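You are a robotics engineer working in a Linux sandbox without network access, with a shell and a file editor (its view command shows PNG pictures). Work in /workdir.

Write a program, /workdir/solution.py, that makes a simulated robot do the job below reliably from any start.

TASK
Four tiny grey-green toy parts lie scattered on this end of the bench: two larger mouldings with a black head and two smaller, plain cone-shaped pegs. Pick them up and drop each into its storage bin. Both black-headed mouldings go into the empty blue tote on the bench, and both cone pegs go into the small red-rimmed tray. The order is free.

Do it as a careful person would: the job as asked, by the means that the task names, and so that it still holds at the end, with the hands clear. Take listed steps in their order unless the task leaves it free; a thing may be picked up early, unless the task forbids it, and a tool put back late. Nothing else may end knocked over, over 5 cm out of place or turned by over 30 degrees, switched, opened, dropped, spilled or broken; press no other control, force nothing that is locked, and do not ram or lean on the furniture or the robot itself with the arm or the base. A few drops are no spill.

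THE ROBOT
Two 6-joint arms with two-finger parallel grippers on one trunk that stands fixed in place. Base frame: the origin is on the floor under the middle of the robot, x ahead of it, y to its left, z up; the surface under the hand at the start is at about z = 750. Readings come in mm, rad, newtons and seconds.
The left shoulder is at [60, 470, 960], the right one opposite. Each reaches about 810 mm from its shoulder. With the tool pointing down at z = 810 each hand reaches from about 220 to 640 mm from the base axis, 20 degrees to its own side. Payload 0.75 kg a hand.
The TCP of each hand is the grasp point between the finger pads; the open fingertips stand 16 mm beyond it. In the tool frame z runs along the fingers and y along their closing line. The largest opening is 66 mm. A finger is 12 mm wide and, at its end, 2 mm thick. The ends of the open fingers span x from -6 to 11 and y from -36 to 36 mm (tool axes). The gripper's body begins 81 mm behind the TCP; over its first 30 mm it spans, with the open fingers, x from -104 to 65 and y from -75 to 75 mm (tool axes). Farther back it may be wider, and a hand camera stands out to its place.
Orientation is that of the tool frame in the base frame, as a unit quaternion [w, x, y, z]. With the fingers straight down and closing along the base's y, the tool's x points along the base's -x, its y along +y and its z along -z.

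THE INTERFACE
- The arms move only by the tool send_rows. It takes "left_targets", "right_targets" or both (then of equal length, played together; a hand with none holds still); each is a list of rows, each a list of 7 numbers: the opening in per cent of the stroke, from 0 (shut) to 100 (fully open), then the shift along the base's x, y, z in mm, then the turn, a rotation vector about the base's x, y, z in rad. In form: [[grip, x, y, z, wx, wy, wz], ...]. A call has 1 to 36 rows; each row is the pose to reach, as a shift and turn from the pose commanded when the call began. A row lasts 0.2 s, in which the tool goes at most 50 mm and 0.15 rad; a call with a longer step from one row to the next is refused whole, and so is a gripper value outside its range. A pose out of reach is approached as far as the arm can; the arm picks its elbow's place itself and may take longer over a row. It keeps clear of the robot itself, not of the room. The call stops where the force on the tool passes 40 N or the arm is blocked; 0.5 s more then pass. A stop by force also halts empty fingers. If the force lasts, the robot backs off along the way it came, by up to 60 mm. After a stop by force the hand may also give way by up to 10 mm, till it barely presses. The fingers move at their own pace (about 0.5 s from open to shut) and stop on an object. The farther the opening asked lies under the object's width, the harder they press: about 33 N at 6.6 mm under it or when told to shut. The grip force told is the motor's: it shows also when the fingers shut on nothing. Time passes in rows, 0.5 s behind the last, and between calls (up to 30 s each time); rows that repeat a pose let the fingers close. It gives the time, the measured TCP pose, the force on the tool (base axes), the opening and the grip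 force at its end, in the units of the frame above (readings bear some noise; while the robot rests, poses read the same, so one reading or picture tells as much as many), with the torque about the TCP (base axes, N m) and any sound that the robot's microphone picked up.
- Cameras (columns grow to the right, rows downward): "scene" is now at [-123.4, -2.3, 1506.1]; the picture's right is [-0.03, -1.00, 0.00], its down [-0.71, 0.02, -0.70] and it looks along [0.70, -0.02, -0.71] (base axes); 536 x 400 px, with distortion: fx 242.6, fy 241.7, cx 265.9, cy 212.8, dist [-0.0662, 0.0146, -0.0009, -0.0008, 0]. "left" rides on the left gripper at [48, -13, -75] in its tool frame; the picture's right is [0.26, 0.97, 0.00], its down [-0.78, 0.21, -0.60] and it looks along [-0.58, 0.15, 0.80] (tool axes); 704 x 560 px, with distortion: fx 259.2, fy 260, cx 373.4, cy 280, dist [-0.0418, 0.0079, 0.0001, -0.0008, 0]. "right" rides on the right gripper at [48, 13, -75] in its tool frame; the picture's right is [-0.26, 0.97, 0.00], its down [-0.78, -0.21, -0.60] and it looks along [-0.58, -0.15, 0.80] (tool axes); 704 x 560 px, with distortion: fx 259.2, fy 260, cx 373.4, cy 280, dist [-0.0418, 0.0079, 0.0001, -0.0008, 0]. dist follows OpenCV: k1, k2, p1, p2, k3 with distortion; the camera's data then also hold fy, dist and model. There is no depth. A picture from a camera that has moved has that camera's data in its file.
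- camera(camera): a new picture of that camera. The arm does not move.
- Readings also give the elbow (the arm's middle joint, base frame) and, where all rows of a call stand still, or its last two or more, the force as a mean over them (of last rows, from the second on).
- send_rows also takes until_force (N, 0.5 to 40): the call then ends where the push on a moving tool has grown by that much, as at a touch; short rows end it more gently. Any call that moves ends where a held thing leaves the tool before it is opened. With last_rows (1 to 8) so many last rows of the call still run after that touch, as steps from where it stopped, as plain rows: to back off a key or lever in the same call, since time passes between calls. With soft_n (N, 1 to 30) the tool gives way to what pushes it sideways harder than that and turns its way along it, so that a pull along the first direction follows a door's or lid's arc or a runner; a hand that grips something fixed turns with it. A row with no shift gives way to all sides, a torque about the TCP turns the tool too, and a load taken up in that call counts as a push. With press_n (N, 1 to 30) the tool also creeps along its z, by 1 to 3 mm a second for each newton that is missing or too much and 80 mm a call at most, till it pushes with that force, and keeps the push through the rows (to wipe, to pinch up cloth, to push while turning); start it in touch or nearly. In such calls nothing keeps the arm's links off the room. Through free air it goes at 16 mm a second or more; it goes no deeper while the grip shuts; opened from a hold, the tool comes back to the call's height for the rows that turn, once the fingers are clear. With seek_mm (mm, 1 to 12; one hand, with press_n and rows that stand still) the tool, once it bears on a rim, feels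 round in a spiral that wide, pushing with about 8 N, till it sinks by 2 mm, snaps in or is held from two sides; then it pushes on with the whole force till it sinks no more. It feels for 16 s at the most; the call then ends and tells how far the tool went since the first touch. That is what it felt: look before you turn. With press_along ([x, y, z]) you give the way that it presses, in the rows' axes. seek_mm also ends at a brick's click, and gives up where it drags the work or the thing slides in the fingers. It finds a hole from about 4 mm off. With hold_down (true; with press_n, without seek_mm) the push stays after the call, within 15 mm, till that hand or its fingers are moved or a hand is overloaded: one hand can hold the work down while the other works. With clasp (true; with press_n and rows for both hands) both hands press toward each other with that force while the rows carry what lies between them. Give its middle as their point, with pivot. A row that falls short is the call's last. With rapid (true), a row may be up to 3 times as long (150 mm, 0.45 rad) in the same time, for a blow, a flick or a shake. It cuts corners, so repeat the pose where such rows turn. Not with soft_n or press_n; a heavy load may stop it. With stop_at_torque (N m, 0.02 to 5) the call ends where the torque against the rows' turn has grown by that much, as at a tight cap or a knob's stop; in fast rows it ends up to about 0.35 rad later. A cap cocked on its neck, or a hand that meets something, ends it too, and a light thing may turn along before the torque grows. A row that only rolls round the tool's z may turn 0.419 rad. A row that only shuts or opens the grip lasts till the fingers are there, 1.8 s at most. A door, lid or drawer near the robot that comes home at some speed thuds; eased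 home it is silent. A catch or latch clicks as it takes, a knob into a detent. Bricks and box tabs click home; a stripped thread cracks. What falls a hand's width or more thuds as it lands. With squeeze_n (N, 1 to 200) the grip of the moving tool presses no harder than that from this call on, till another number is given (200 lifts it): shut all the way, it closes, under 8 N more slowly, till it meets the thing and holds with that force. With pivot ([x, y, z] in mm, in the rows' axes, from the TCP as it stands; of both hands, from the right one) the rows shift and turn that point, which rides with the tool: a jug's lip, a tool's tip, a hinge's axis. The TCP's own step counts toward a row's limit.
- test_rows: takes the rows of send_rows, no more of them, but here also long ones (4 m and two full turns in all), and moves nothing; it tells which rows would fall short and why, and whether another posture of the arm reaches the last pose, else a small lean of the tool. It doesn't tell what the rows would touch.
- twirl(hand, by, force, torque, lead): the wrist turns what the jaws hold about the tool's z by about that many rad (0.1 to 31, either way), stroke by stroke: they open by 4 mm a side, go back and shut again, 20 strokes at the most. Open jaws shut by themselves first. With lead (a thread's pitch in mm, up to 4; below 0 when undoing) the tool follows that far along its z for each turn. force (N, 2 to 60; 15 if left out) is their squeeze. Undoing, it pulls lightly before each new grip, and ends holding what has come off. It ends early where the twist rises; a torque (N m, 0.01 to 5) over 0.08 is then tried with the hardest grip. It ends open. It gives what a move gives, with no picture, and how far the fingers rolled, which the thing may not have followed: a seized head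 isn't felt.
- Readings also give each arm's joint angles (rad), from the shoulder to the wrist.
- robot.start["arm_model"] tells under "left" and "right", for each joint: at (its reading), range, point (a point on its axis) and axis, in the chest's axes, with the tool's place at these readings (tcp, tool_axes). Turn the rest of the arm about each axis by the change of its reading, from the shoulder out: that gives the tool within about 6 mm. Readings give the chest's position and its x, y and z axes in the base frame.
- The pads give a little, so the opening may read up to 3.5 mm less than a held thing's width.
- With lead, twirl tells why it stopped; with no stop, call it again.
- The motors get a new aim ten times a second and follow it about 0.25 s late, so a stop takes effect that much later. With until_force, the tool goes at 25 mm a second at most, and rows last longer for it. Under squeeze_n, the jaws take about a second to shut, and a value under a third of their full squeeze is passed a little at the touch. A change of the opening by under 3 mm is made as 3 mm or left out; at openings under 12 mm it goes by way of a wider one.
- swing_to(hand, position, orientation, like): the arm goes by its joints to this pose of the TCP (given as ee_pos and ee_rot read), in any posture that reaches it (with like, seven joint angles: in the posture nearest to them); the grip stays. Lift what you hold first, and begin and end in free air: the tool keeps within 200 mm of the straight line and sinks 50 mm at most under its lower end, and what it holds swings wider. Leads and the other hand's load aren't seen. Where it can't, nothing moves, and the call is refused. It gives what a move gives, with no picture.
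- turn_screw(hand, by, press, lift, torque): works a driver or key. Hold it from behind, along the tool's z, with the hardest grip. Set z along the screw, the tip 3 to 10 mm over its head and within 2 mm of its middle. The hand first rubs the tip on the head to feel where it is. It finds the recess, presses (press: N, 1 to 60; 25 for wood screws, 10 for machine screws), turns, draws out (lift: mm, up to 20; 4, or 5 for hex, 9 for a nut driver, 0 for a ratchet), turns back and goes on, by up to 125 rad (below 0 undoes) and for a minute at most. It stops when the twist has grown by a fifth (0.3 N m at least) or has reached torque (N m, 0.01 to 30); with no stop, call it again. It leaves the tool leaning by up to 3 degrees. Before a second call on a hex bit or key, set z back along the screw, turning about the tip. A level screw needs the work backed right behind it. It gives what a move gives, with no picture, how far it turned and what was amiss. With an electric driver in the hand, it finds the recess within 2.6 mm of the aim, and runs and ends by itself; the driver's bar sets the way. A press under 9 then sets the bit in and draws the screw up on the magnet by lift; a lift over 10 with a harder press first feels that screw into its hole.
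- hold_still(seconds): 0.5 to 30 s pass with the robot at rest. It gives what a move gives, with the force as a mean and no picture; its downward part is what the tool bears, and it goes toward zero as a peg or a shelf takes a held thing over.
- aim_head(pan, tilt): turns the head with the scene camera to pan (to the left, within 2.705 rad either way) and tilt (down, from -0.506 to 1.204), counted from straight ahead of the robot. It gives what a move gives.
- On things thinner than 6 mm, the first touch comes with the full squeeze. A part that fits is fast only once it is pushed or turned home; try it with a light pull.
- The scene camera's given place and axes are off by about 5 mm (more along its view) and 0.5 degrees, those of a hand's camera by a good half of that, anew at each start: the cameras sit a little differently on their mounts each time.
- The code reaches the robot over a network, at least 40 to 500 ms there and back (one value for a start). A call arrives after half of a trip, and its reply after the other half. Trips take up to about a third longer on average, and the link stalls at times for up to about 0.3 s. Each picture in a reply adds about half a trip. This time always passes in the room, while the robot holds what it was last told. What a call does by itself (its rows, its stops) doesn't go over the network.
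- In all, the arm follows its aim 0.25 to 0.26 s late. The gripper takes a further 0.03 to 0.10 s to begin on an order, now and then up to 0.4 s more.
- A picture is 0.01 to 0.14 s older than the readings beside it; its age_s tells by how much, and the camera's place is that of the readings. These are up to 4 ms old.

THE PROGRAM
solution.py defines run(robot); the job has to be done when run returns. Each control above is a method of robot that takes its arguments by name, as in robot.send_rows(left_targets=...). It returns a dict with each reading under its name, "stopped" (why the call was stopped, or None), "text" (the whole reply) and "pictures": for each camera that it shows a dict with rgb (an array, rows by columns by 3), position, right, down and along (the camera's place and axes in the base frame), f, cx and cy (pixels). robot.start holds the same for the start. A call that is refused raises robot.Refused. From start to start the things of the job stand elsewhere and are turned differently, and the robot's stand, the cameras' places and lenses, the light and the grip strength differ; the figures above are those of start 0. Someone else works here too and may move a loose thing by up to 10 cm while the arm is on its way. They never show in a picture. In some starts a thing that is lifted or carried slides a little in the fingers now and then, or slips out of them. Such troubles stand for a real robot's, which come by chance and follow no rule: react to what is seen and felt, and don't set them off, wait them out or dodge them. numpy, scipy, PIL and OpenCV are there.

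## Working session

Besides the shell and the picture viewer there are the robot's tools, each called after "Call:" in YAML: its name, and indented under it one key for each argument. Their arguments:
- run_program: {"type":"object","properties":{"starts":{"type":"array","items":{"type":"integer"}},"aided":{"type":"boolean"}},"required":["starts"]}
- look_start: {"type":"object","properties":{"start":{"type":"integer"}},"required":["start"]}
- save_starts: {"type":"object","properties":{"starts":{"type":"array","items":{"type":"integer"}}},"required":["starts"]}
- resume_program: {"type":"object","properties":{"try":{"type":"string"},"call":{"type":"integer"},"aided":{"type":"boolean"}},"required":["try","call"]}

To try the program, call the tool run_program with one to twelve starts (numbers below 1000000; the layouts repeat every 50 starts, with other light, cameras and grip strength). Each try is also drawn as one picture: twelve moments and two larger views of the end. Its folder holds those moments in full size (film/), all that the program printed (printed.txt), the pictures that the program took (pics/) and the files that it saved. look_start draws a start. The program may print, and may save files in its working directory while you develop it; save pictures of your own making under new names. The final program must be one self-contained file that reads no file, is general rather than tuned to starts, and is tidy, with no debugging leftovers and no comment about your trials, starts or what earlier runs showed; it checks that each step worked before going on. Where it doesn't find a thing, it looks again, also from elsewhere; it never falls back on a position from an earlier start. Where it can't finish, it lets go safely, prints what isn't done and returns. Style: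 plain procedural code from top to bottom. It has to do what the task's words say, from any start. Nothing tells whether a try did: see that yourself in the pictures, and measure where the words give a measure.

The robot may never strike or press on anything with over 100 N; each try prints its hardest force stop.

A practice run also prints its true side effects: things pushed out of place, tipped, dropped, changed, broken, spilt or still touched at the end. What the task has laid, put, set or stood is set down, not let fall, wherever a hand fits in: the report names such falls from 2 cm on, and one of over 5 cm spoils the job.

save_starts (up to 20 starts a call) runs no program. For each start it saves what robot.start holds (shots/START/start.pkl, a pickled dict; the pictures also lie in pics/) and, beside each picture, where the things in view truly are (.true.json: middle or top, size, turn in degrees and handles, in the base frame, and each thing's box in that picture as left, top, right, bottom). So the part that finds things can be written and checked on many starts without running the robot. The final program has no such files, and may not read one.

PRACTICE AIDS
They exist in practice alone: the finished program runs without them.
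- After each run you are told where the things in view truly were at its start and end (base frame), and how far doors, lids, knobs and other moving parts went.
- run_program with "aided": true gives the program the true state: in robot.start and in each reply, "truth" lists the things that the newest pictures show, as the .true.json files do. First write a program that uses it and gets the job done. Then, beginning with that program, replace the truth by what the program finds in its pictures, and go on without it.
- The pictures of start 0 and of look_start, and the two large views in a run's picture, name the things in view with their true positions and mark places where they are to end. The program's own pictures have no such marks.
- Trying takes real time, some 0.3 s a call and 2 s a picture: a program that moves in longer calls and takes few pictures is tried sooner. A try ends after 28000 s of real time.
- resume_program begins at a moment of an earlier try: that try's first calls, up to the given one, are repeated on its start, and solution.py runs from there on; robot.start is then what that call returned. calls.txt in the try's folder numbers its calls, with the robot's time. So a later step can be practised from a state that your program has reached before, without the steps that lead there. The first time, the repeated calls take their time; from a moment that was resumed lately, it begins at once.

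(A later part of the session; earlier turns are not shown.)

```bash
cd /workdir && sed -n 330,700p main.py
```

```text
    ground = (PATCH_RADIUS > 11) & (clear > 0.5)
    more_cyan, more_blue = cyan - np.median(cyan[ground]), blue - np.median(blue[ground])
    patch = -more_blue / 4 if np.median(blue[ground]) > 0.35 else more_cyan - np.maximum(more_blue, 0)
    return np.float32(patch.clip(0, 0.22) * (clear > 0.5))


def silhouette(shape, heading, slope):
    image = np.zeros((97, 97), np.uint8)
    axes = turn([0, 0, np.radians(heading)])[:2, :2]
    for piece in shape.pieces:
        points = np.vstack([axes @ [x, y] + slope * (MAT_Z + h - PART_Z) + r * CIRCLE for x, y, h, r in piece])
        cv2.fillConvexPoly(image, cv2.convexHull(np.int32(8 * (points / PATCH_MM + 48))), 255, cv2.LINE_AA, 3)
    return np.float32(image)


def match_shape(view, patch, centre, shape):
    """The score, heading and place of the best fit of this shape's silhouette to a top view."""
    way = np.r_[centre, PART_Z] - view.place
    blur = 1.3 * np.linalg.norm(way) / view.lens[0, 0] / PATCH_MM
    fits = []
    for heading in range(0, 360, 5):
        template = cv2.GaussianBlur(silhouette(shape, heading, way[:2] / -way[2]), (0, 0), blur)
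        scores = cv2.matchTemplate(patch, template, cv2.TM_CCOEFF_NORMED)
        _, score, _, at = cv2.minMaxLoc(scores)
        xy = centre + (np.array(at) - len(scores) // 2) * PATCH_MM
        fits.append(SimpleNamespace(shape=shape, score=score, heading=heading, xy=xy))
    return best_fit(fits)


def best_fit(fits, kind=None):
    return max((fit for fit in fits if kind in (None, fit.shape.kind)), key=lambda fit: fit.score)


def sighting_at(view, centre, neighbour=None):
    """How well each shape fits what lies at this place; a neighbour's side of the picture is left out.

    The moulding_lead is above 0 for a moulding and below for a peg.
    """
    patch = part_patch(view, centre)
    if patch is None or np.percentile(patch[PATCH_RADIUS < 8], 85) < 0.07:
        return SimpleNamespace(score=0)
    if neighbour is not None:
        patch[distance(centre + PATCH_GRID, neighbour) < PATCH_RADIUS] = 0
    fits = [match_shape(view, patch, centre, shape) for shape in SHAPES]
    best = best_fit(fits)
    dbg("   blob", best.xy, "d %.0f" % distance(np.r_[centre, PART_Z], view.place), *["%s %.2f %d" % (k, f.score, f.heading) for k, f in zip("mps", fits)], "" if neighbour is None else "half")
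    ray = (np.r_[best.xy, PART_Z] - view.place) @ view.axes
    return SimpleNamespace(
        view=view, xy=best.xy, ray=ray / np.linalg.norm(ray), range=np.linalg.norm(ray), score=best.score,
        fits=fits, moulding_lead=best_fit(fits, "moulding").score - best_fit(fits, "peg").score)


def pair_at(view, spots):
    """Sightings of two parts that lie side by side on these spots, or none."""
    if len(spots) < 20:
        return []
    spread = spots - spots.mean(0)
    side = spread @ np.linalg.svd(spread, full_matrices=False)[2][0] > 0
    one, other = spots[side].mean(0), spots[~side].mean(0)
    pair = [sighting_at(view, one, other), sighting_at(view, other, one)]
    return pair if min(s.score for s in pair) > CLEAR_SCORE and distance(pair[0].xy, pair[1].xy) > 9 else []


def find_parts(view, least_score=FAIR_SCORE):
    """Sightings of all parts that lie in full view."""
    cyan, blue = view.green - view.red, view.blue - view.green
    teal = (cyan - np.maximum(blue, 0) > 0.08) & (blue < 0.4) & (view.green > np.log(34)) & view.clear
    _, _, stats, centres = cv2.connectedComponentsWithStats(np.uint8(teal))
    sightings = []
    for k in np.argsort(-stats[1:, 4])[:40] + 1:
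        centre = on_plane(view, rays_of(view, centres[k]), PART_Z)[0]
        if stats[k, 4] < 10 or centre[0] < TRUNK_FRONT or any(distance(centre, s.xy) < 10 for s in sightings):
            continue
        if distance(centre, view.place[:2]) > 1.4 * max(view.place[2] - PART_Z, 95):
            continue
        found = [sighting_at(view, centre)]
        if 0.5 < found[0].score < CLEAR_SCORE:
            spots = on_plane(view, rays_of(view, np.argwhere(teal)[:, ::-1]), PART_Z)
            found = pair_at(view, spots[distance(spots, centre) < 26]) or found
        sightings += [s for s in found if s.score > least_score and all(distance(s.xy, t.xy) > 5 for t in sightings)]
    return sightings


def spot_of(arm, sighting):
    return on_plane(correct_view(arm, sighting.view), sighting.ray, PART_Z)


# ---------------------------------------------------------------- finding the bins

def new_bins():
    """Each kind's bin. Its foot lies back under its rim; its sections (z, half sizes) outline what is blue or red."""
    tote = SimpleNamespace(name="tote", half=np.array([100, 155]), rim=822, wall=22, undercut=14, band=None, pose=None,
                           sections=np.array([(821, 100, 155), (808, 100, 155), (794, 95, 152), (780, 92, 152),
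                                              (766, 89, 152), (753, 86, 155)]))
    tray = SimpleNamespace(name="tray", half=np.array([55, 100]), rim=776, wall=10, undercut=6, band=3, pose=None,
                           sections=np.array([(775, 52, 97), (770, 53, 98)]))
    return {"moulding": tote, "peg": tray}


def outside(xy, pose, half):
    """Distance from a rectangle with round corners, negative inside it."""
    c, s = np.cos(pose[2]), np.sin(pose[2])
    q = np.abs((xy - pose[:2]) @ [[c, -s], [s, c]]) - half + 13
    return np.linalg.norm(np.maximum(q, 0), axis=-1) + np.minimum(q.max(-1), 0) - 13


def in_bin(box, xy):
    return outside(xy, box.pose, box.half) < -box.undercut - 1


def bin_pixels(box, view):
    """1 where a pixel has the bin's colour, -1 where it surely has not, else 0."""
    red, green, blue = view.red, view.green, view.blue
    if box.name == "tote":
        coloured, plain = (blue - red > 0.55) & (blue - green > 0.3) & (blue > np.log(55)), blue - red < 0.4
    else:
        coloured = (red - green > 0.18) & (red - blue > 0.12) & (green - blue < 0.4 * (red - green)) & (red > np.log(60))
        plain = red - green < 0.08
    return (1 * coloured - (plain & (green > np.log(75)))) * view.clear


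def fit_bin(box, views, stride=3):
    """Moves the bin's pose to where its outline explains the pictures; tells whether it was seen."""
    spots, signs = [], []
    for view in views:
        sign = bin_pixels(box, view)[::stride, ::stride]
        rays = rays_of(view, np.argwhere(np.ones(sign.shape))[:, ::-1] * stride)
        spot = np.array([on_plane(view, rays, z) for z in box.sections[:, 0]])
        near = (sign.ravel() != 0) & (outside(spot[0], box.pose, box.half) < 125)
        spots.append(spot[:, near])
        signs.append(sign.ravel()[near])
    spots, signs = np.concatenate(spots, 1), np.concatenate(signs)
    if (signs > 0).sum() < 50:
        return False

    def misses(pose, every=1):
        gap = outside(spots[:, ::every], pose, box.sections[:, None, 1:])
        gap = (gap if box.band is None else abs(gap) - box.band).min(0)
        return np.maximum(gap * signs[::every], 0)

    def refine(start):
        pose = least_squares(lambda pose: np.r_[4 * np.sqrt(np.log1p((misses(pose) / 4) ** 2)),
                                                (pose - start) * [2, 2, 500]], start, x_scale=[1, 1, 0.01], xtol=1e-4).x
        return pose, (misses(pose) > 6).sum() / (signs > 0).sum()

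    old = box.pose
    pose, wrong = refine(old)
    if wrong > 0.06 or distance(pose[:2], old[:2]) > 25:
        every = 1 + len(signs) // 2500
        shift = min(product(range(-120, 121, 12), range(-120, 121, 12), [0]), key=lambda shift: (
            np.log1p((misses(old + shift, every) / 10) ** 2).sum() + 0.1 * np.linalg.norm(shift)))
        pose, wrong = min((pose, wrong), refine(old + shift), key=lambda fit: fit[1])
    dbg("   bin", box.name, pose * [1, 1, 57.3], "from", old * [1, 1, 57.3], "wrong %.2f n %d" % (wrong, (signs > 0).sum()))
    if wrong < 0.2:
        box.pose = pose
    return wrong < 0.2


def find_bin(box, view):
    """Fits the bin afresh, starting from the middle of all that has its colour on the bench."""
    spots = on_plane(view, rays_of(view, np.argwhere(np.ones(view.clear.shape))[:, ::-1]), box.rim - 10)
    coloured = (bin_pixels(box, view).ravel() > 0) & (abs(spots - BINS_AREA[0]) < BINS_AREA[1]).all(1)
    if not coloured.any():
        return False
    box.pose = np.r_[np.median(spots[coloured], 0), 0]
    return fit_bin(box, [view], 1)


# ---------------------------------------------------------------- room and reach

def finger_points(opening, side, levels):
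    sections = np.array([np.interp(levels, FINGER[:, 0], column) for column in FINGER.T[1:]]).T
    return np.array([(x, side * (opening / 2 + y), z) for z, (least, most, thick) in zip(levels, sections)
                     for x in (least, most) for y in (0, thick)])


def hand_points(tips, axes, opening=GRIP_OPENING):
    """Points on the fingers, the gripper's body, its rail and the camera, for each of these poses."""
    fingers = [finger_points(opening, side, np.linspace(15.5, -81, 13)) for side in (-1, 1)]
    body = list(product(np.linspace(-104, 65, 11), np.linspace(-75, 75, 9), [-81]))
    others = [(0, -100, -120), (0, 100, -120), *product([64], [-35, 0, 35], [-62])]
    return np.asarray(tips)[..., None, :] + (np.vstack([*fingers, body, others]) - TIP) @ np.swapaxes(axes, -1, -2)


def from_wall(box, xy, z):
    """How far the points lie outward of the bin's wall, and how far inward of it, each at its own height."""
    from_rim = outside(xy, box.pose, box.half)
    return np.array([from_rim + np.interp(z, [MAT_Z, box.rim - 14], [box.undercut, 0]), -from_rim - box.wall])


def room_for(job, tips, axes, parts=()):
    """The least gap between the hand and the bins, the trunk or these parts, for each pose.

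    All of the hand that is below a bin's rim has to keep to one side of its wall.
    """
    points = hand_points(tips, axes)
    xy, z = points[..., :2], points[..., 2]
    gaps = [(xy[..., 0] - TRUNK_FRONT).min(-1)]
    gaps += [np.maximum(from_wall(box, xy, z), z - box.rim).min(-1).max(0) for box in job.bins.values()]
    gaps += [np.maximum(distance(xy, part.xy) - 4, z - MAT_Z).min(-1) for part in parts]
    return np.min(gaps, 0)


def wrist_from_shoulder(arm, tips, axes):
    return tips + axes @ (WRIST - TIP) - arm.shoulder


def stretch(arm, tips, axes):
    """How far the wrist lies beyond its easy reach."""
    return np.linalg.norm(wrist_from_shoulder(arm, tips, axes), axis=-1) - WRIST_REACH


def wrist_bend(arm, tips, axes):
    """By how many degrees the hand points down more steeply than the forearm; a straight wrist cannot steer."""
    wrist = wrist_from_shoulder(arm, tips, axes)
    span, level = np.linalg.norm(wrist, axis=-1), np.linalg.norm(wrist[:, :2], axis=-1)
    forearm = np.arccos(np.minimum(span / ARM_LENGTH, 1)) - np.arctan2(wrist[:, 2], level)
    return np.degrees(np.arctan2(-axes[:, 2, 2], (axes[:, :2, 2] * wrist[:, :2]).sum(1) / level) - forearm)


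def best_poses(job, arm, tips, axes, costs, parts, least_room):
    """The poses that the arm reaches with enough room for the hand, best first."""
    tips, axes = np.array(tips), np.array(axes)
    room, over, bend = room_for(job, tips, axes, parts), stretch(arm, tips, axes), wrist_bend(arm, tips, axes)
    costs = (costs + np.interp(room, [-3, 5, 10, 20], [60, 8, 3, 0]) + np.interp(over, [-25, 0, 25], [0, 1, 5])
             + np.interp(bend, [5, 12, 22], [10, 3, 0]))
    return [SimpleNamespace(tip=tips[k], axes=axes[k], cost=costs[k], room=room[k])
            for k in np.argsort(costs) if room[k] > least_room and over[k] < 25 and bend[k] > 5]


def first_in_reach(arm, poses):
    for pose in poses[:40:2]:
        rows = [row_to(arm, pose.tip + [0, 0, rise], pose.axes) for rise in (100, 0)]
        if "would fall short" not in arm.robot.test_rows(**targets(arm, rows))["text"]:
            return pose
    raise Setback(f"the {arm.name} hand has no clear way there")


def grips(job, arm, part):
    """The ways for this arm to grip the part; one that has failed before costs more."""
    now, fit, middle = tip_pose(arm)[1], best_fit(part.fits, part.kind), -27 * arm.side
    shape = fit.shape
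    dip = turn(turn([0, 0, np.radians(fit.heading)]) @ [0, np.radians(shape.dip), 0])
    tips, axes, costs = [], [], []
    for twist, lean in product(range(-90, 90, 5), (0, 8, 15, 22, 30, 36, -10, -20)):
        yaw = middle + (fit.heading + twist - middle) % 180 - 90
        if abs(yaw - middle) < 88:
            ahead = turn([0, 0, np.radians(yaw)])[:2, 0] * 7 * np.sin(np.radians(lean))
            tips.append(np.r_[part.xy + ahead, MAT_Z])
            axes.append(dip @ attitude(yaw, lean))
            failures = sum(angle_between(failed, axes[-1]) < 0.25 for failed in part.failed_axes)
            costs.append(np.interp(abs(twist), shape.twists, shape.costs) + shape.lean_cost * max(lean, -1.5 * lean)
                         + 0.2 * angle_between(now, axes[-1]) + 1.5 * failures)
    return best_poses(job, arm, tips, axes, np.array(costs), [p for p in job.parts if p is not part], -3)


def releases(job, arm, part, spots, middle, heights):
    """The ways to let the part go at one of these spots: best low, near the middle and the hand, apart from others."""
    here, others = tip_pose(arm)[0], [p for p in job.parts if p is not part]
    spot_costs = [0.015 * distance(spot, middle) + 0.06 * min(distance(spot, here[:2]), 60)
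                  + 0.1 * sum(max(50 - distance(spot, p.xy), 0) for p in others) for spot in spots]
    outward = np.degrees(np.arctan2(*(middle - arm.shoulder[:2])[::-1]))
    tips, axes, costs = [], [], []
    for swing, lean in product((0, -18, 18, -36, 36), (0, 8, 16, 24, 32, 38)):
        pose = attitude(outward + swing, lean)
        for (spot, cost), z in product(zip(spots, spot_costs), heights):
            tips.append(np.r_[spot, z])
            axes.append(pose)
            costs.append(cost + 0.03 * lean + 0.005 * abs(swing) + np.interp(z - heights[0], [0, 20, 40], [0, 3, 12]))
    return best_poses(job, arm, tips, axes, np.array(costs), others, 5)


def bin_releases(job, arm, part):
    box = job.bins[part.kind]
    steps = np.array(list(product(np.linspace(-1, 1, 5), np.linspace(-1, 1, 8)))) * (box.half - box.wall - 32)
    spots = box.pose[:2] + steps @ turn([0, 0, box.pose[2]])[:2, :2].T
    return releases(job, arm, part, spots, box.pose[:2], BIN_FLOOR_Z + np.array([0, 8, 16, 24, 36]))


def handover_releases(job, arm, part):
    """The ways to set the part down in front of the bins, where the other arm reaches it."""
    middle = np.array([front_of_bins(job) - 110, 0])
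    spots = [spot for spot in middle + list(product(range(-40, 41, 20), range(-150, 151, 25)))
             if stretch(other_arm(job, arm), np.r_[spot, MAT_Z], attitude(0)) < -15]
    return releases(job, arm, part, spots, middle, [MAT_Z]) if spots else []


def front_of_bins(job):
    return min(box.pose[0] - box.half[0] for box in job.bins.values())


def travel(job, arm, tip, axes):
    """Goes up as far as the bins on the way require, across, and down to the pose."""
    here, now = tip_pose(arm)
    shares = np.linspace(0, 1, 25)[:, None]
    points = hand_points((here + shares * (tip - here)) * [1, 1, 0], turn(shares * turn_between(now, axes)) @ now, STROKE)
    tops = [np.where(from_wall(box, points[..., :2], box.rim).max(0) < 20, box.rim, MAT_Z) for box in job.bins.values()]
    safe_z = (np.max(tops, 0) - points[..., 2]).max() + 35
    if here[2] < safe_z - 5:
        reach(arm, drawn_back(here, now, safe_z - here[2]), now, 12)
    reach(arm, np.r_[tip[:2], max(tip[2], safe_z)], axes)
    if tip[2] < safe_z - 5:
        move(arm, tip, axes, 12)


def park(arm):
    """Lifts the hand clear of everything and takes it to its own side."""
    if not arm.parked:
        here, now = tip_pose(arm)
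        if here[2] < 880:
            reach(arm, drawn_back(here, now, 890 - here[2]), now)
        arm.opening = STROKE
        reach(arm, np.array([280, 340 * arm.side, 960]), attitude(0))
        arm.parked = True


# ---------------------------------------------------------------- taking stock

def overviews(job):
    """Pictures of the bench from the head, turned this way and that, and then from each raised hand."""
    yield take_view(job.head)
    for pan, tilt in ((0.3, 0.7), (-0.3, 0.7), (0.0, 0.8)):
        job.robot.aim_head(pan=pan, tilt=tilt)
        yield take_view(job.head)
    for arm in job.arms:
        reach(arm, np.array([500, 60 + 170 * arm.side, 1000]), attitude(0, 35))
        view = look(arm)
        park(arm)
        yield view


def find_bins(job):
    missing = job.bins.values()
    for view in overviews(job):
        missing = [box for box in missing if not find_bin(box, view)]
        if not missing:
            return
    raise Setback(f"the {missing[0].name} is not in sight")


def bin_on_side(job, side):
    return max(job.bins.values(), key=lambda box: box.pose[1] * side)


def viewpoints(job, arm, wide):
    """Poses from which to see this arm's half of the bench and into the bin on it."""
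    x, y, _ = bin_on_side(job, arm.side).pose
    front = max(front_of_bins(job), 370)
    poses = [(front - 100, y, 960, 0, 0), (front - 60, y - 50, 900, 30, 0), (front - 100, y + 40, 870, -30, 0),
             (x - 10, y, 950, 0, 12)]
    if wide:
        poses += [(x + 60, y + 30 * arm.side, 960, 0, 30), (x, y - 140 * arm.side, 930, -30 * arm.side, 15),
                  (front - 20, y - 150 * arm.side, 900, 0, 0), (front - 130, y + 110 * arm.side, 930, 0, 0)]
    for *tip, yaw, lean in poses:
        tip, axes = np.array(tip, float), attitude(yaw, lean)
        while stretch(arm, tip, axes) > -5:
            tip[:2] -= 0.01 * wrist_from_shoulder(arm, tip, axes)[:2]
        yield tip, axes


def survey(job, arm, wide):
    """Looks the arm's half of the bench over, calibrates the arm on what it sees and returns the parts' tracks."""
    park(other_arm(job, arm))
    arm.opening = STROKE
    views, tracks = [], []
    for tip, axes in viewpoints(job, arm, wide):
        travel(job, arm, tip, axes)
        views.append(look(arm))
    if not arm.mount_known:
        calibrate_mount(arm, views[:3])
    for view in views:
```

```bash
cd /workdir && sed -n 700,1010p main.py
```

```text
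    for view in views:
        for sighting in find_parts(correct_view(arm, view)):
            gaps = [distance(spot_of(arm, track[-1]), sighting.xy) if track[-1].view is not view else np.inf
                    for track in tracks]
            if min(gaps, default=np.inf) < 22:
                tracks[np.argmin(gaps)].append(sighting)
            else:
                tracks.append([sighting])
                arm.tracks.append(tracks[-1])
        calibrate_joints(arm)
    for box in job.bins.values():
        fit_bin(box, [correct_view(arm, view) for view in views], 4)
    for track in tracks:
        for sighting in track:
            sighting.xy = spot_of(arm, sighting)
    return [track for track in tracks if not in_bin(bin_on_side(job, -arm.side), track[0].xy)]


def new_part(job, sightings):
    """A part as these sightings show it. Lying in a bin counts a little for being of that bin's kind."""
    nearest = min(sightings, key=lambda s: s.range)
    lead = np.average([s.moulding_lead for s in sightings], weights=[s.score ** 8 / s.range ** 2 for s in sightings])
    lead += 0.08 * in_bin(job.bins["moulding"], nearest.xy) - 0.08 * in_bin(job.bins["peg"], nearest.xy)
    return SimpleNamespace(xy=nearest.xy, fits=nearest.fits, moulding_lead=lead, failed_axes=[])


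def take_stock(job, wide):
    """Finds the bins and lists the parts afresh, with the kind, place and heading of each."""
    for arm in job.arms:
        park(arm)
    find_bins(job)
    groups = []
    for arm in job.arms:
        unmatched = list(groups)
        for track in survey(job, arm, wide):
            gaps = [distance(group[0].xy, track[0].xy) for group in unmatched]
            if min(gaps, default=np.inf) < 32:
                unmatched.pop(np.argmin(gaps)).extend(track)
            else:
                groups.append(list(track))
    parts = [new_part(job, group) for group in groups if len(group) > 1 or group[0].score > 0.84]
    job.parts = sorted(parts, key=lambda part: part.moulding_lead)
    pegs = sum(part.moulding_lead < 0 for part in parts)
    if len(parts) <= 2 * EACH_KIND:
        pegs = np.clip(pegs, len(parts) - EACH_KIND, EACH_KIND)
    for k, part in enumerate(job.parts):
        part.kind = "peg" if k < pegs else "moulding"
        dbg("PART", part.kind, part.xy, best_fit(part.fits, part.kind).heading, "lead %.2f" % part.moulding_lead, "stored" if stored(job, part) else "")


def stored(job, part):
    return in_bin(job.bins[part.kind], part.xy)


# ---------------------------------------------------------------- moving one part

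def follow_bins(job, view):
    """Refits the bins to a hand's picture, after the head's camera has shown whether one was moved far."""
    overview = take_view(job.head)
    for box in job.bins.values():
        old = box.pose
        fit_bin(box, [overview], 1)
        if distance(box.pose[:2], old[:2]) < 35:
            box.pose = old
        fit_bin(box, [view])


def sight_part(job, part, view, within, least_score=FAIR_SCORE):
    """The sighting nearest to the part's place that is not of another part; None if there is none."""
    others = [p.xy for p in job.parts if p is not part]
    sightings = [s for s in find_parts(view, least_score) if distance(s.xy, part.xy) < within
                 and all(distance(s.xy, xy) > min(20, distance(s.xy, part.xy)) for xy in others)]
    return min(sightings, key=lambda s: distance(s.xy, part.xy), default=None)


def choose_arm(job, part):
    """The arm that best grips the part and reaches its bin; else one that can pass it to the other."""
    choices = []
    for arm in job.arms:
        ways, ends = grips(job, arm, part), bin_releases(job, arm, part)
        if ways:
            choices.append((ways[0].cost + (ends[0].cost if ends else 24), arm))
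            dbg("   arm", arm.name, "grip %.1f" % ways[0].cost, "end %.1f" % ends[0].cost if ends else "no end")
    if not choices:
        raise Setback("neither hand fits in")
    return min(choices, key=lambda choice: choice[0])[1]


def line_up(job, arm, part):
    """Hovers over the part until a new picture bears the chosen grip out."""
    grip = first_in_reach(arm, grips(job, arm, part))
    for tries_left in (2, 1, 0):
        travel(job, arm, drawn_back(grip.tip, grip.axes, 95), grip.axes)
        view = look(arm)
        follow_bins(job, view)
        sighting = sight_part(job, part, view, 130)
        if sighting is None:
            raise Setback("it is no longer where it was")
        part.xy, part.fits = sighting.xy, sighting.fits
        if sighting.score > 0.93 and abs(sighting.moulding_lead) > 0.06:
            part.kind = "moulding" if sighting.moulding_lead > 0 else "peg"
        better = first_in_reach(arm, grips(job, arm, part))
        same_turn = angle_between(grip.axes, better.axes) < 0.3
        dbg("grip", better.tip, Rotation.from_matrix(better.axes @ DOWN.T).as_euler("ZYX", degrees=True), "cost %.1f room %.0f" % (better.cost, better.room))
        if distance(better.tip, grip.tip) < 20 and (same_turn or not tries_left):
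            return (better if same_turn else grip), sighting
        grip = better
    raise Setback("it does not lie still")


def touch_down(arm, xy, axes):
    """Sinks in small steps, steering only while the fingertips are free, till they touch; then takes the weight off."""
    free, sinking = max(push_down(arm), 5), True
    for _ in range(25):
        z = tip_pose(arm)[0][2]
        if sinking:
            move(arm, np.r_[xy, z - 2], axes)
        else:
            nudge(arm, -2)
        dbg("   step", tip_pose(arm)[0] - np.r_[xy, 0], push_down(arm))
        sinking = z - tip_pose(arm)[0][2] > 0.8
        if not sinking and push_down(arm) > free + 3:
            break
        if z < MAT_Z - 10:
            raise Setback("the fingers find no bench")
    for _ in range(10):
        nudge(arm, 1.5)
        if push_down(arm) < free - 3.5:
            break
    dbg("   touch", tip_pose(arm)[0] - np.r_[xy, 0], push_down(arm))


def hover_z(pose, height):
    """The height for the middle of the fingertips at which their lowest corner is this far above the pose."""
    corners = np.vstack([finger_points(GRIP_OPENING, side, TIP[2:]) for side in (-1, 1)]) - TIP
    return pose.tip[2] + height - (corners @ pose.axes[2]).min()


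def lower_onto(job, arm, part):
    """Brings the open fingers down round the part; gives the grip if the part then lies right between them."""
    grip, sighting = line_up(job, arm, part)
    if stored(job, part):
        raise Setback("it already lies in its bin")
    aim = grip.tip[:2] - part.xy
    track = [sighting]
    arm.tracks.append(track)
    for height, within in ((60, 12), (32, 7), (15, 5)):
        move(arm, drawn_back(np.r_[part.xy + aim, hover_z(grip, 9)], grip.axes, height - 9), grip.axes, 12)
        sighting = sight_part(job, part, look(arm), within, FAINT_SCORE)
        if sighting is None:
            return None
        if sighting.score > CLEAR_SCORE:
            track.append(sighting)
            calibrate_joints(arm)
            part.xy, part.fits = spot_of(arm, sighting), sighting.fits
    touch_down(arm, part.xy + aim, grip.axes)
    sighting = sight_part(job, part, look(arm), 6, FAINT_SCORE)
    if sighting and sighting.score > CLEAR_SCORE:
        part.xy, part.fits = sighting.xy, sighting.fits
    tip, axes = tip_pose(arm)
    across, along, _ = axes.T @ np.r_[part.xy + aim - tip[:2], 0]
    dbg("between", sighting is not None, "%.1f %.1f z %.1f" % (across, along, tip[2]))
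    return grip if sighting and abs(across) < 3 and abs(along) < 4.5 and tip[2] < hover_z(grip, 9) else None


def holding(arm):
    met = grip_width(arm) > arm.opening + 1.5 or arm.reading[arm.name + "_finger_force"] > 1
    return arm.squeeze == HOLD_N and met and grip_width(arm) < 20


def check_held(arm):
    if not holding(arm):
        raise Setback("it is not in the fingers")


def close_on(arm, fit):
    """Closes gently to just under the part's width, so that a part that slips is not wedged and shot out."""
    line = tip_pose(arm)[1][:, 1]
    twist = abs((np.degrees(np.arctan2(line[1], line[0])) - fit.heading + 90) % 180 - 90)
    width = np.interp(twist, fit.shape.twists, fit.shape.widths)
    set_opening(arm, width - OVERLAP, HOLD_N)
    dbg("shut", grip_width(arm), "want %.1f" % width, push_down(arm))
    for _ in range(5):
        if grip_width(arm) > width + 1.5:
            nudge(arm, 1.5)
            dbg("eased", grip_width(arm), push_down(arm))
    if fit.shape.kind == "moulding" and not holding(arm):
        set_opening(arm, EDGE_WIDTH - OVERLAP, HOLD_N)
        dbg("eased", grip_width(arm), "further")


def rise(arm, height):
    here, now = tip_pose(arm)
    move(arm, drawn_back(here, now, height), now, 6)


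def pick_up(job, arm, part):
    """Grips and lifts the part. After a miss the hand rises before it opens: a finger may be resting on the part."""
    arm.opening = GRIP_OPENING
    for _ in range(6):
        arm.last_grip = lower_onto(job, arm, part)
        if arm.last_grip:
            close_on(arm, best_fit(part.fits, part.kind))
            rise(arm, 18)
            dbg("risen", grip_width(arm), tip_pose(arm)[0][2])
            if holding(arm):
                return
            set_opening(arm, GRIP_OPENING)
        else:
            part.failed_axes.append(tip_pose(arm)[1])
    raise Setback("the fingers get no hold of it")


def set_down(arm, pose):
    """From above the pose: lowers the part till the fingertips are just clear of it, and opens them."""
    for height, step in ((30, 10), (14, 8), (RELEASE_GAP, 4)):
        move(arm, np.r_[pose.tip[:2], hover_z(pose, height)], pose.axes, step)
    dbg("release", tip_pose(arm)[0], "aim %.1f" % hover_z(pose, RELEASE_GAP), grip_width(arm), push_down(arm))
    set_opening(arm, GRIP_OPENING)


def put_down(job, arm, part):
    """Sets the part down in its bin or, where this arm does not reach that, on the mat for the other arm."""
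    box = job.bins[part.kind]
    for _ in range(5):
        end = first_in_reach(arm, bin_releases(job, arm, part) or handover_releases(job, arm, part))
        dbg("end", end.tip, Rotation.from_matrix(end.axes @ DOWN.T).as_euler("ZYX", degrees=True), "cost %.1f room %.0f" % (end.cost, end.room))
        bound_for_bin = in_bin(box, end.tip[:2])
        travel(job, arm, np.r_[end.tip[:2], (box.rim if bound_for_bin else MAT_Z) + 40], end.axes)
        check_held(arm)
        follow_bins(job, look(arm))
        if in_bin(box, end.tip[:2]) == bound_for_bin and room_for(job, end.tip, end.axes) > min(end.room, 16) - 5:
            break
    else:
        raise Setback("its bin does not stand still")
    set_down(arm, end)
    part.xy = end.tip[:2]
    reach(arm, end.tip + [0, 0, 100], end.axes, 12)
    sighting = sight_part(job, part, look(arm), 60)
    if sighting is None:
        raise Setback("it is not seen where it was let go")
    part.xy, part.fits = sighting.xy, sighting.fits


def let_go_safely(job, arm):
    """After a setback: sets what the hand still holds back where it was taken from, and opens."""
    try:
        if holding(arm):
            travel(job, arm, arm.last_grip.tip + [0, 0, 45], arm.last_grip.axes)
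            set_down(arm, arm.last_grip)
    finally:
        set_opening(arm, GRIP_OPENING)


def put_away(job, part):
    for _ in range(2):
        arm = choose_arm(job, part)
        park(other_arm(job, arm))
        dbg("FETCH", part.kind, part.xy, arm.name)
        try:
            pick_up(job, arm, part)
            put_down(job, arm, part)
        except (Setback, job.robot.Refused):
            let_go_safely(job, arm)
            raise
        if stored(job, part):
            return


def attempt(job, what, step, *arguments):
    try:
        step(*arguments)
        return True
    except (Setback, job.robot.Refused) as setback:
        print(f"{what}: {setback}")
        return False


def run(robot):
    job = SimpleNamespace(robot=robot, arms=[new_arm(robot, "left", 1), new_arm(robot, "right", -1)],
                          head=SimpleNamespace(robot=robot, name="scene", cast=(0, 0)), bins=new_bins(), parts=[])
    wide, fruitless = False, 0
    for rounds_left in reversed(range(ROUNDS)):
        if not attempt(job, "Taking stock", take_stock, job, wide):
            continue
        loose = [part for part in job.parts if not stored(job, part)]
        wide = len(job.parts) < 2 * EACH_KIND and not loose
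        fruitless += wide
        if not rounds_left or fruitless > 2 or not (loose or wide):
            break
        for part in sorted(loose, key=lambda part: -part.xy[1]):
            attempt(job, f"Putting a {part.kind} away", put_away, job, part)
    for arm in job.arms:
        attempt(job, f"Clearing the {arm.name} hand", park, arm)
    for kind, box in job.bins.items():
        count = sum(part.kind == kind and stored(job, part) for part in job.parts)
        print(f"{'Done' if count >= EACH_KIND else 'Not done'}: {count} of {EACH_KIND} {kind}s seen in the {box.name}.")
```

```bash
cd /workdir && cat exp15.py && cat res.py res3.py res4.py && cat rec.py
```

```text
import json, time
N = 200
def dbg(*a): pass
def draw(rng):
    return dict(dip=4, across=rng.uniform(-1, 2), along=rng.uniform(-1, 1), twist=rng.uniform(-3, 3), lean=0, sq=2, over=1.8, mode=str(rng.choice(["P", "Q", "S"])))
def closing(arm, rec, state, width):
    if rec["mode"] == "S":
        arm.squeeze = HOLD_N; arm.opening = width - rec["over"]
        rows = [[100 * o / STROKE, 0, 0, 0, 0, 0, 0] for o in [*np.linspace(20, arm.opening, 14), arm.opening, arm.opening]]
        arm.reading = arm.robot.send_rows(left_targets=rows, squeeze_n=HOLD_N)
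        if arm.reading["stopped"]: raise Setback(arm.reading["stopped"])
    else:
        set_opening(arm, 0 if rec["mode"] == "Q" else width - rec["over"], HOLD_N)
    rec["stalls"] = 0
    for _ in range(5):
        if grip_width(arm) > width + 1.5:
            nudge(arm, 1.5); rec["stalls"] += 1
def approach(arm, xy, axes, rec):
    touch_down(arm, xy, axes)
def run(robot):
    job = SimpleNamespace(robot=robot, arms=[new_arm(robot, "left", 1), new_arm(robot, "right", -1)],
                          head=SimpleNamespace(robot=robot, name="scene", cast=(0, 0)), bins=new_bins(), parts=[])
    out = open("res.jsonl", "w")
    take_stock(job, False)
    rng = np.random.default_rng(int(job.parts[0].xy[0] * 100))
    arm = job.arms[0]; park(other_arm(job, arm))
    globals()["follow_bins"] = lambda *a: None
    part = max([p for p in job.parts if p.kind == "peg"], key=lambda p: p.xy[1])
    home = np.array([front_of_bins(job) - 110, part.xy[1] + 10])
    def truth():
        p = tip_pose(arm)[0]
        ts = [t for t in arm.reading["truth"] if "peg" in t["name"] and t["centre"] not in fixed]
        return min(ts, key=lambda t: distance(t["centre"], p)) if ts else dict(centre=[0, 0, 0], tilt=-1, yaw=0)
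    def state():
        t = truth(); tip, axes = tip_pose(arm)
        return dict(c=t["centre"], tilt=t["tilt"], yaw=t["yaw"], w=grip_width(arm), f=arm.reading["left_finger_force"], fz=float(push_down(arm)),
                    tip=tip.round(2).tolist(), rv=Rotation.from_matrix(axes).as_rotvec().round(4).tolist(), t=arm.reading["clock"])
    fixed = []; fresh = True; see = True; n = 0; errs = 0; shift = np.zeros(2)
    while n < N and errs < 30 and arm.reading["clock"] < 1650:
        part.failed_axes = []
        try:
            if distance(part.xy, home) > 55 and part.xy[0] > home[0]:
                arm.opening, arm.squeeze = GRIP_OPENING, OPEN_N; globals()["HOLD_N"] = 2
                pick_up(job, arm, part); end = SimpleNamespace(tip=np.r_[home, MAT_Z], axes=attitude(-20))
                travel(job, arm, end.tip + [0, 0, 40], end.axes); set_down(arm, end); part.xy = home.copy(); fresh = True
            if fresh:
                arm.opening, arm.squeeze = GRIP_OPENING, OPEN_N
                grip, sighting = line_up(job, arm, part); part.kind = "peg"
                track = [sighting]; arm.tracks.append(track); aim = grip.tip[:2] - part.xy
                for height, within in ((60, 12), (32, 7)):
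                    move(arm, drawn_back(np.r_[part.xy + aim, hover_z(grip, 9)], grip.axes, height - 9), grip.axes, 12)
                    s = sight_part(job, part, look(arm), within, FAINT_SCORE)
                    if s is None: raise Setback("unseen")
                    track.append(s); calibrate_joints(arm); part.xy, part.fits = spot_of(arm, s), s.fits
                move(arm, np.r_[part.xy + aim, hover_z(grip, 15)], grip.axes, 12)
                fresh = False; see = True
            if see:
                for k in range(4):
                    s = sight_part(job, part, look(arm), 25, FAIR_SCORE)
                    if s is None: raise Setback("unseen")
                    part.xy, part.fits = s.xy, s.fits
                    grip = grips(job, arm, part)[0]; tip, axes = tip_pose(arm)
                    if distance(grip.tip[:2], tip[:2]) < 6 and angle_between(axes, grip.axes) < 0.25 and tip[2] < 775: break
                    if angle_between(axes, grip.axes) > 0.6: reach(arm, np.r_[grip.tip[:2], 795], grip.axes); move(arm, np.r_[grip.tip[:2], 783], grip.axes)
                    else: move(arm, np.r_[grip.tip[:2], 779], grip.axes)
                    move(arm, np.r_[grip.tip[:2], hover_z(grip, 13)], grip.axes, 12)
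                fixed = []; me = truth(); fixed = [t["centre"] for t in arm.reading["truth"] if "peg" in t["name"] and t["centre"] != me["centre"]]
                shift = part.xy - me["centre"][:2]; heading = best_fit(part.fits, "peg").heading
                if me["tilt"] > 150 or me["tilt"] < 30:
                    touch_down(arm, grip.tip[:2], grip.axes); set_opening(arm, 3.3, HOLD_N); rise(arm, 18)
                    spot = part.xy + (home - part.xy) * min(1, 15 / distance(home, part.xy))
                    tipped = turn(grip.axes[:, 0] * 0.5 * np.sign(grip.axes[1, 1])) @ grip.axes
                    move(arm, np.r_[spot, 770], tipped); move(arm, np.r_[spot, 767], tipped); set_opening(arm, GRIP_OPENING)
                    move(arm, np.r_[spot, 785], tipped); part.xy = truth()["centre"][:2] + shift
                    reach(arm, np.r_[part.xy, 780], grip.axes)
                    errs += 0.1; continue
                hand = np.degrees(np.arctan2(grip.axes[1, 1], grip.axes[0, 1])) - 90; first = True
            me = truth(); xy = me["centre"][:2] + shift
            heading += (me["yaw"] + 90 - heading + 90) % 180 - 90
            hand += (heading - 90 - hand + 90) % 180 - 90
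            rec = draw(rng); rec.update(n=n, cond=rec["mode"], heading=heading, first=first); first = False
            axes = turn(turn([0, 0, np.radians(heading)]) @ [0, np.radians(rec["dip"]), 0]) @ attitude(hand + rec["twist"], rec["lean"])
            flat = attitude(hand)
            aim = xy - (flat @ [rec["across"], rec["along"], 0])[:2] - flat[:2, 0] * 7 * np.sin(np.radians(rec["lean"])); rec["aim"] = [*xy, MAT_Z]
            if not see:
                move(arm, np.r_[aim, tip_pose(arm)[0][2] + 9], axes, 12); move(arm, np.r_[aim, tip_pose(arm)[0][2] - 1], axes, 12)
            globals()["HOLD_N"] = rec["sq"]
            approach(arm, aim, axes, rec); rec["touch"] = rec["before"] = state()
            try:
                closing(arm, rec, state, 13.1); rec["shut"] = state()
                rise(arm, 18); rec["risen"] = state()
                if holding(arm):
                    here = tip_pose(arm)[0]; here[:2] += (home - here[:2]) * min(1, 3 / distance(home, here[:2]))
                    move(arm, np.r_[here[:2], rec["shut"]["tip"][2] + 1], axes, 12); rec["low"] = state()
            except Setback as e:
                rec["lost"] = str(e)[:70]; rec.setdefault("shut", state())
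            set_opening(arm, GRIP_OPENING); rec["open"] = state()
            print(json.dumps(rec), file=out); out.flush(); n += 1
            t = truth(); part.xy = t["centre"][:2] + shift; tip = tip_pose(arm)[0]
            if t["centre"][2] < 752 or distance(part.xy, tip[:2]) > 25: raise Setback("away")
            see = distance(part.xy, tip[:2]) > 7 or not 75 < t["tilt"] < 86 or abs((t["yaw"] + 90 - heading + 90) % 180 - 90) > 15 or n % 12 == 0 or tip[2] > 764
            if see:
                move(arm, np.r_[tip[:2], 776], axes, 12); move(arm, np.r_[part.xy, 768], axes, 12)
        except (Setback, robot.Refused, IndexError) as e:
            errs += 1; fresh = True; globals()["HOLD_N"] = 2
            set_opening(arm, GRIP_OPENING); t = truth()
            travel(job, arm, np.r_[home + [40, -40], 930], attitude(0))
            if t["centre"][2] < 752 or distance(t["centre"][:2], home) > 90 or str(e) != "away":
                take_stock(job, False); park(other_arm(job, arm))
                mine = [p for p in job.parts if p.kind == "peg" and not stored(job, p) and grips(job, arm, p)]
                print("restock", n, str(e)[:50], len(mine))
                if not mine: return
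                part = min(mine, key=lambda p: grips(job, arm, p)[0].cost + distance(p.xy, home) / 50); fixed = []
import json,sys,numpy as np,collections
from scipy.spatial.transform import Rotation
np.set_printoptions(precision=1,suppress=True,linewidth=220)
R=[]
for run in [a for a in sys.argv[1:] if not a.startswith('-')]:
    for l in open(run+'/res.jsonl'):
        r=json.loads(l); r['run']=run[5:]; b,s=r['before'],r['shut']
        d=np.linalg.norm(np.subtract(s['c'],b['c']))
        o='tunnel' if s['c'][2]<752 and d<40 else 'jump' if d>30 else 'stall' if s['w']>15 else 'held' if (s['f']>0.8 and d<9 and 60<s['tilt']<92) else 'overturned' if (s['f']>0.8 and d<9 and s['w']>11.5) else 'upright' if s['tilt']>165 and d<15 else 'other'
        r['o']=o; r['d']=d
        r['end']='carried' if 'low' in r and r['low']['f']>0.8 else 'lostcarry' if r.get('risen',{}).get('f',0)>0.8 else 'lostlift' if s['f']>0.8 else '-'
        r['lift']=s['tip'][2]-r['touch']['tip'][2]
        A=Rotation.from_rotvec(s['rv']).as_matrix(); r['rel']=A.T@np.r_[np.subtract(r['aim'][:2],s['tip'][:2]),0]
        r['twist']=(np.degrees(np.arctan2(A[1,1],A[0,1]))-b['yaw'])%180-90
        h=np.radians(r['heading']); y=A[:,1]*np.sign(A[:2,1]@[np.cos(h),np.sin(h)]); r['tdip']=-np.degrees(np.arcsin(y[2]))
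        R.append(r)
if __name__=='__main__':
    C=collections.defaultdict(collections.Counter)
    for r in R: C[(r['cond'],r['dip'])][r['o']+'/'+r['end']]+=1
    for k in sorted(C): 
        L=[r['lift'] for r in R if (r['cond'],r['dip'])==k]; S=[r['stalls'] for r in R if (r['cond'],r['dip'])==k]
        print(k,sum(C[k].values()),dict(C[k]),'lift',np.percentile(L,[10,50,90]),'stalls',np.percentile(S,[10,50,90]))
    for r in sorted(R,key=lambda r:(r['cond'],r['lift'])):
        if '-a' in sys.argv or ('-b' in sys.argv and (r['o']!='held' or r['end']!='carried')):
            print(r['run'],r['n'],r['cond'],r['dip'],'%-10s %-9s lift %4.1f rel %s tw %3.0f dip %.1f st %d fz %4.1f w %.1f f %.1f tilt %s d %.0f'%(r['o'],r['end'],r['lift'],r['rel'][:2],r['twist'],r['tdip'],r['stalls'],r['shut']['fz'],r['shut']['w'],r['shut']['f'],[r[k]['tilt'] for k in ('shut','risen','carried','low','open') if k in r],r['d']))
from res import *
for r in R:
    r['end']='ok' if r.get('low',{}).get('f',0)>0.8 else 'lost' if r['shut']['f']>0.8 else '-'
    r['far']=np.linalg.norm(np.subtract(r['open']['c'],r['before']['c']))
    if r['open']['c'][2]<752 and r['far']<40: r['o']='tunnel' if r['shut']['c'][2]<752 else 'latetunnel'
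    r['spike']='force on' in r.get('lost','')
print(len(R),dict(collections.Counter(r['run'][9:] for r in R)))
C=collections.defaultdict(collections.Counter)
for r in R: C[r['cond']][r['o']+'/'+r['end']]+=1
for k in sorted(C):
    X=[r for r in R if r['cond']==k]
    print(k,sum(C[k].values()),dict(sorted(C[k].items())),'spikes',sum(r['spike'] for r in X),'f',np.percentile([r['shut']['f'] for r in X if r['shut']['f']>0.8],[10,50,90,100]),'dur',np.median([r['shut']['t']-r['before']['t'] for r in X]).round(1))
for r in sorted(R,key=lambda r:r['cond']):
    if r['far']>50 or r['d']>15 or 'tunnel' in r['o'] or r['spike'] or '-a' in sys.argv:
        print(r['run'][9:],r['n'],r['cond'],'%-10s %-4s rel %s tw %3.0f dip %.1f st %d fz %4.1f slide %.1f w %s f %.1f tilt %s d %.0f far %.0f'%(r['o'],r['end'],r['rel'][:2],r['twist'],r['tdip'],r.get('stalls',-1),r['shut']['fz'],np.linalg.norm(np.subtract(r['shut']['tip'],r['before']['tip'])),[r[k]['w'] for k in ('shut','risen','low') if k in r],r['shut']['f'],[r[k]['tilt'] for k in ('shut','risen','low','open') if k in r],r['d'],r['far']),r.get('lost','')[11:45])
from res import *
from scipy.stats import mannwhitneyu
for r in R:
    r['ev']='force on' in r.get('lost','') or r['shut']['c'][2]<752
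    b=r['before']; A=Rotation.from_rotvec(b['rv']).as_matrix(); h=np.radians(r['heading']); sg=np.sign(A[:2,1]@[np.cos(h),np.sin(h)])
    rel=A.T@np.r_[np.subtract(r['aim'][:2],b['tip'][:2]),0]
    r['v']=dict(dip=-np.degrees(np.arcsin(A[2,1]*sg)),lean=np.degrees(np.arcsin(A[2,0])),twist=(np.degrees(np.arctan2(A[1,1],A[0,1]))-b['yaw'])%180-90,across=rel[0],along=rel[1]*sg,fz=b['fz'],sg=sg,w=b['w'],f=b['f'],tilt=b['tilt'],yaw=b['yaw'],first=r.get('first',0))
    r['v']['atw']=abs(r['v']['twist'])
for k in R[0]['v']:
    e=np.array([r['v'][k] for r in R if r['ev']],float); o=np.array([r['v'][k] for r in R if not r['ev']],float)
    print('%-7s'%k,'events',np.percentile(e,[0,10,50,90,100]),'others',np.percentile(o,[0,10,50,90,100]),'p %.3f'%mannwhitneyu(e,o).pvalue)
print(sum(r['ev'] for r in R),len(R))
for r in R:
    if r['ev']: print(r['run'][9:],r['n'],r['o'],{k:round(float(v),1) for k,v in r['v'].items()})


import pickle as _pickle, traceback as _tb, builtins as _b, time as _time
np.set_printoptions(precision=1, suppress=True, linewidth=200)
_inner = run


class _Rec:
    def __init__(s, robot):
        s._r = robot; s.start = robot.start; s.Refused = robot.Refused; s.log = [("start", {}, robot.start)]
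    def __getattr__(s, n):
        f = getattr(s._r, n)
        def g(**k):
            if len(s.log) > 900: raise RuntimeError('cap')
            r = f(**k)
            q = {a: b for a, b in r.items() if a != "text" or n == "test_rows"}
            q["pictures"] = {c: {**p, "rgb": cv2.imencode(".png", np.ascontiguousarray(p["rgb"]))[1]} for c, p in r.get("pictures", {}).items()}
            s.log.append((n, k, q))
            if r.get("stopped"): dbg("   [stopped: %s]" % r["stopped"])
            if n == "test_rows" and "would fall" in r["text"]: dbg("   [test: %s]" % r["text"][:200])
            if "sound" in r.get("text", "").lower(): dbg("   [%s]" % [l for l in r["text"].split("\n") if "sound" in l.lower()])
            return r
        return g


def run(robot):
    rec = _Rec(robot)
    out = open("trace.txt", "w")
    def p(*a):
        _b.print("%3d" % (len(rec.log) - 1), *a, file=out); out.flush()
    def pr(*a):
        p("!!", *a); _b.print(*a)
    globals()["dbg"] = p; globals()["print"] = pr
    try:
        _inner(rec)
    except Exception:
        p(_tb.format_exc()); _b.print(_tb.format_exc())
    finally:
        p("cpu %.0f" % _time.process_time())
        _pickle.dump(rec.log, open("log.pkl", "wb"))
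```

```bash
cd /workdir && ls runs && ls runs | grep '^028' | head -3; python3 - <<'E'
import sys,glob
sys.argv=['x']+[d for d in sorted(glob.glob('runs/028*')) if glob.glob(d+'/res.jsonl')]
exec(open('res.py').read().split("if __name__")[0])
for r in R:
    r['ev']='force on' in r.get('lost','') or r['shut']['c'][2]<752
ys=np.array([(r['before']['yaw']+90)%180-90 for r in R]); ev=np.array([r['ev'] for r in R])
for a in range(-90,90,15):
    m=(ys>=a)&(ys<a+15); print(a,m.sum(),ev[m].sum())
tw=np.array([abs(r['twist']) for r in R])
for a,b in ((0,.5),(.5,1),(1,1.5),(1.5,2),(2,3),(3,5),(5,90)):
    m=(tw>=a)&(tw<b); print('tw',a,m.sum(),ev[m].sum())
import collections
c=collections.Counter((r['run'],r['ev']) for r in R)
for k in sorted(set(r['run'] for r in R)): print(k,c[k,False],c[k,True])
E
```

```text
003_start0
004_start0
004_start4
005_start15
005_start3
006_start10
006_start3
006_start4
007_start10
007_start21
007_start4
008_start0
009_start0
010_start0
010_start4
011_start0
011_start23
011_start5
012_start0
012_start23
013_start0
013_start17
013_start23
013_start4
014_start17
014_start4
015_start17
015_start4
016_start17
016_start4
017_start17
017_start4
018_start117
018_start4
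019_start61
019_start63
019_start69
019_start73
019_start84
019_start88
020_start113
020_start76
023_start113
023_start76
024_start66
024_start75
025_start17
026_start100
026_start107
026_start111
026_start120
026_start126
026_start129
026_start135
026_start137
026_start54
026_start56
026_start72
026_start82
027_start117
027_start120
027_start126
027_start129
027_start135
027_start66
027_start72
027_start82
028_start107
028_start117
028_start120
028_start126
028_start129
028_start135
028_start137
028_start54
028_start56
028_start66
028_start72
028_start82
028_start107
028_start117
028_start120
-90 3 0
-75 3 0
-60 0 0
-45 22 1
-30 181 17
-15 82 4
0 36 2
15 5 0
30 2 0
45 9 0
60 1 0
75 1 0
tw 0 56 6
tw 0.5 58 2
tw 1 55 4
tw 1.5 61 6
tw 2 106 6
tw 3 8 0
tw 5 1 0
028_start107 19 1
028_start117 37 1
028_start120 36 4
028_start126 17 2
028_start129 32 1
028_start135 20 3
028_start137 24 4
028_start54 36 2
028_start56 34 2
028_start66 14 2
028_start72 32 1
028_start82 20 1
```

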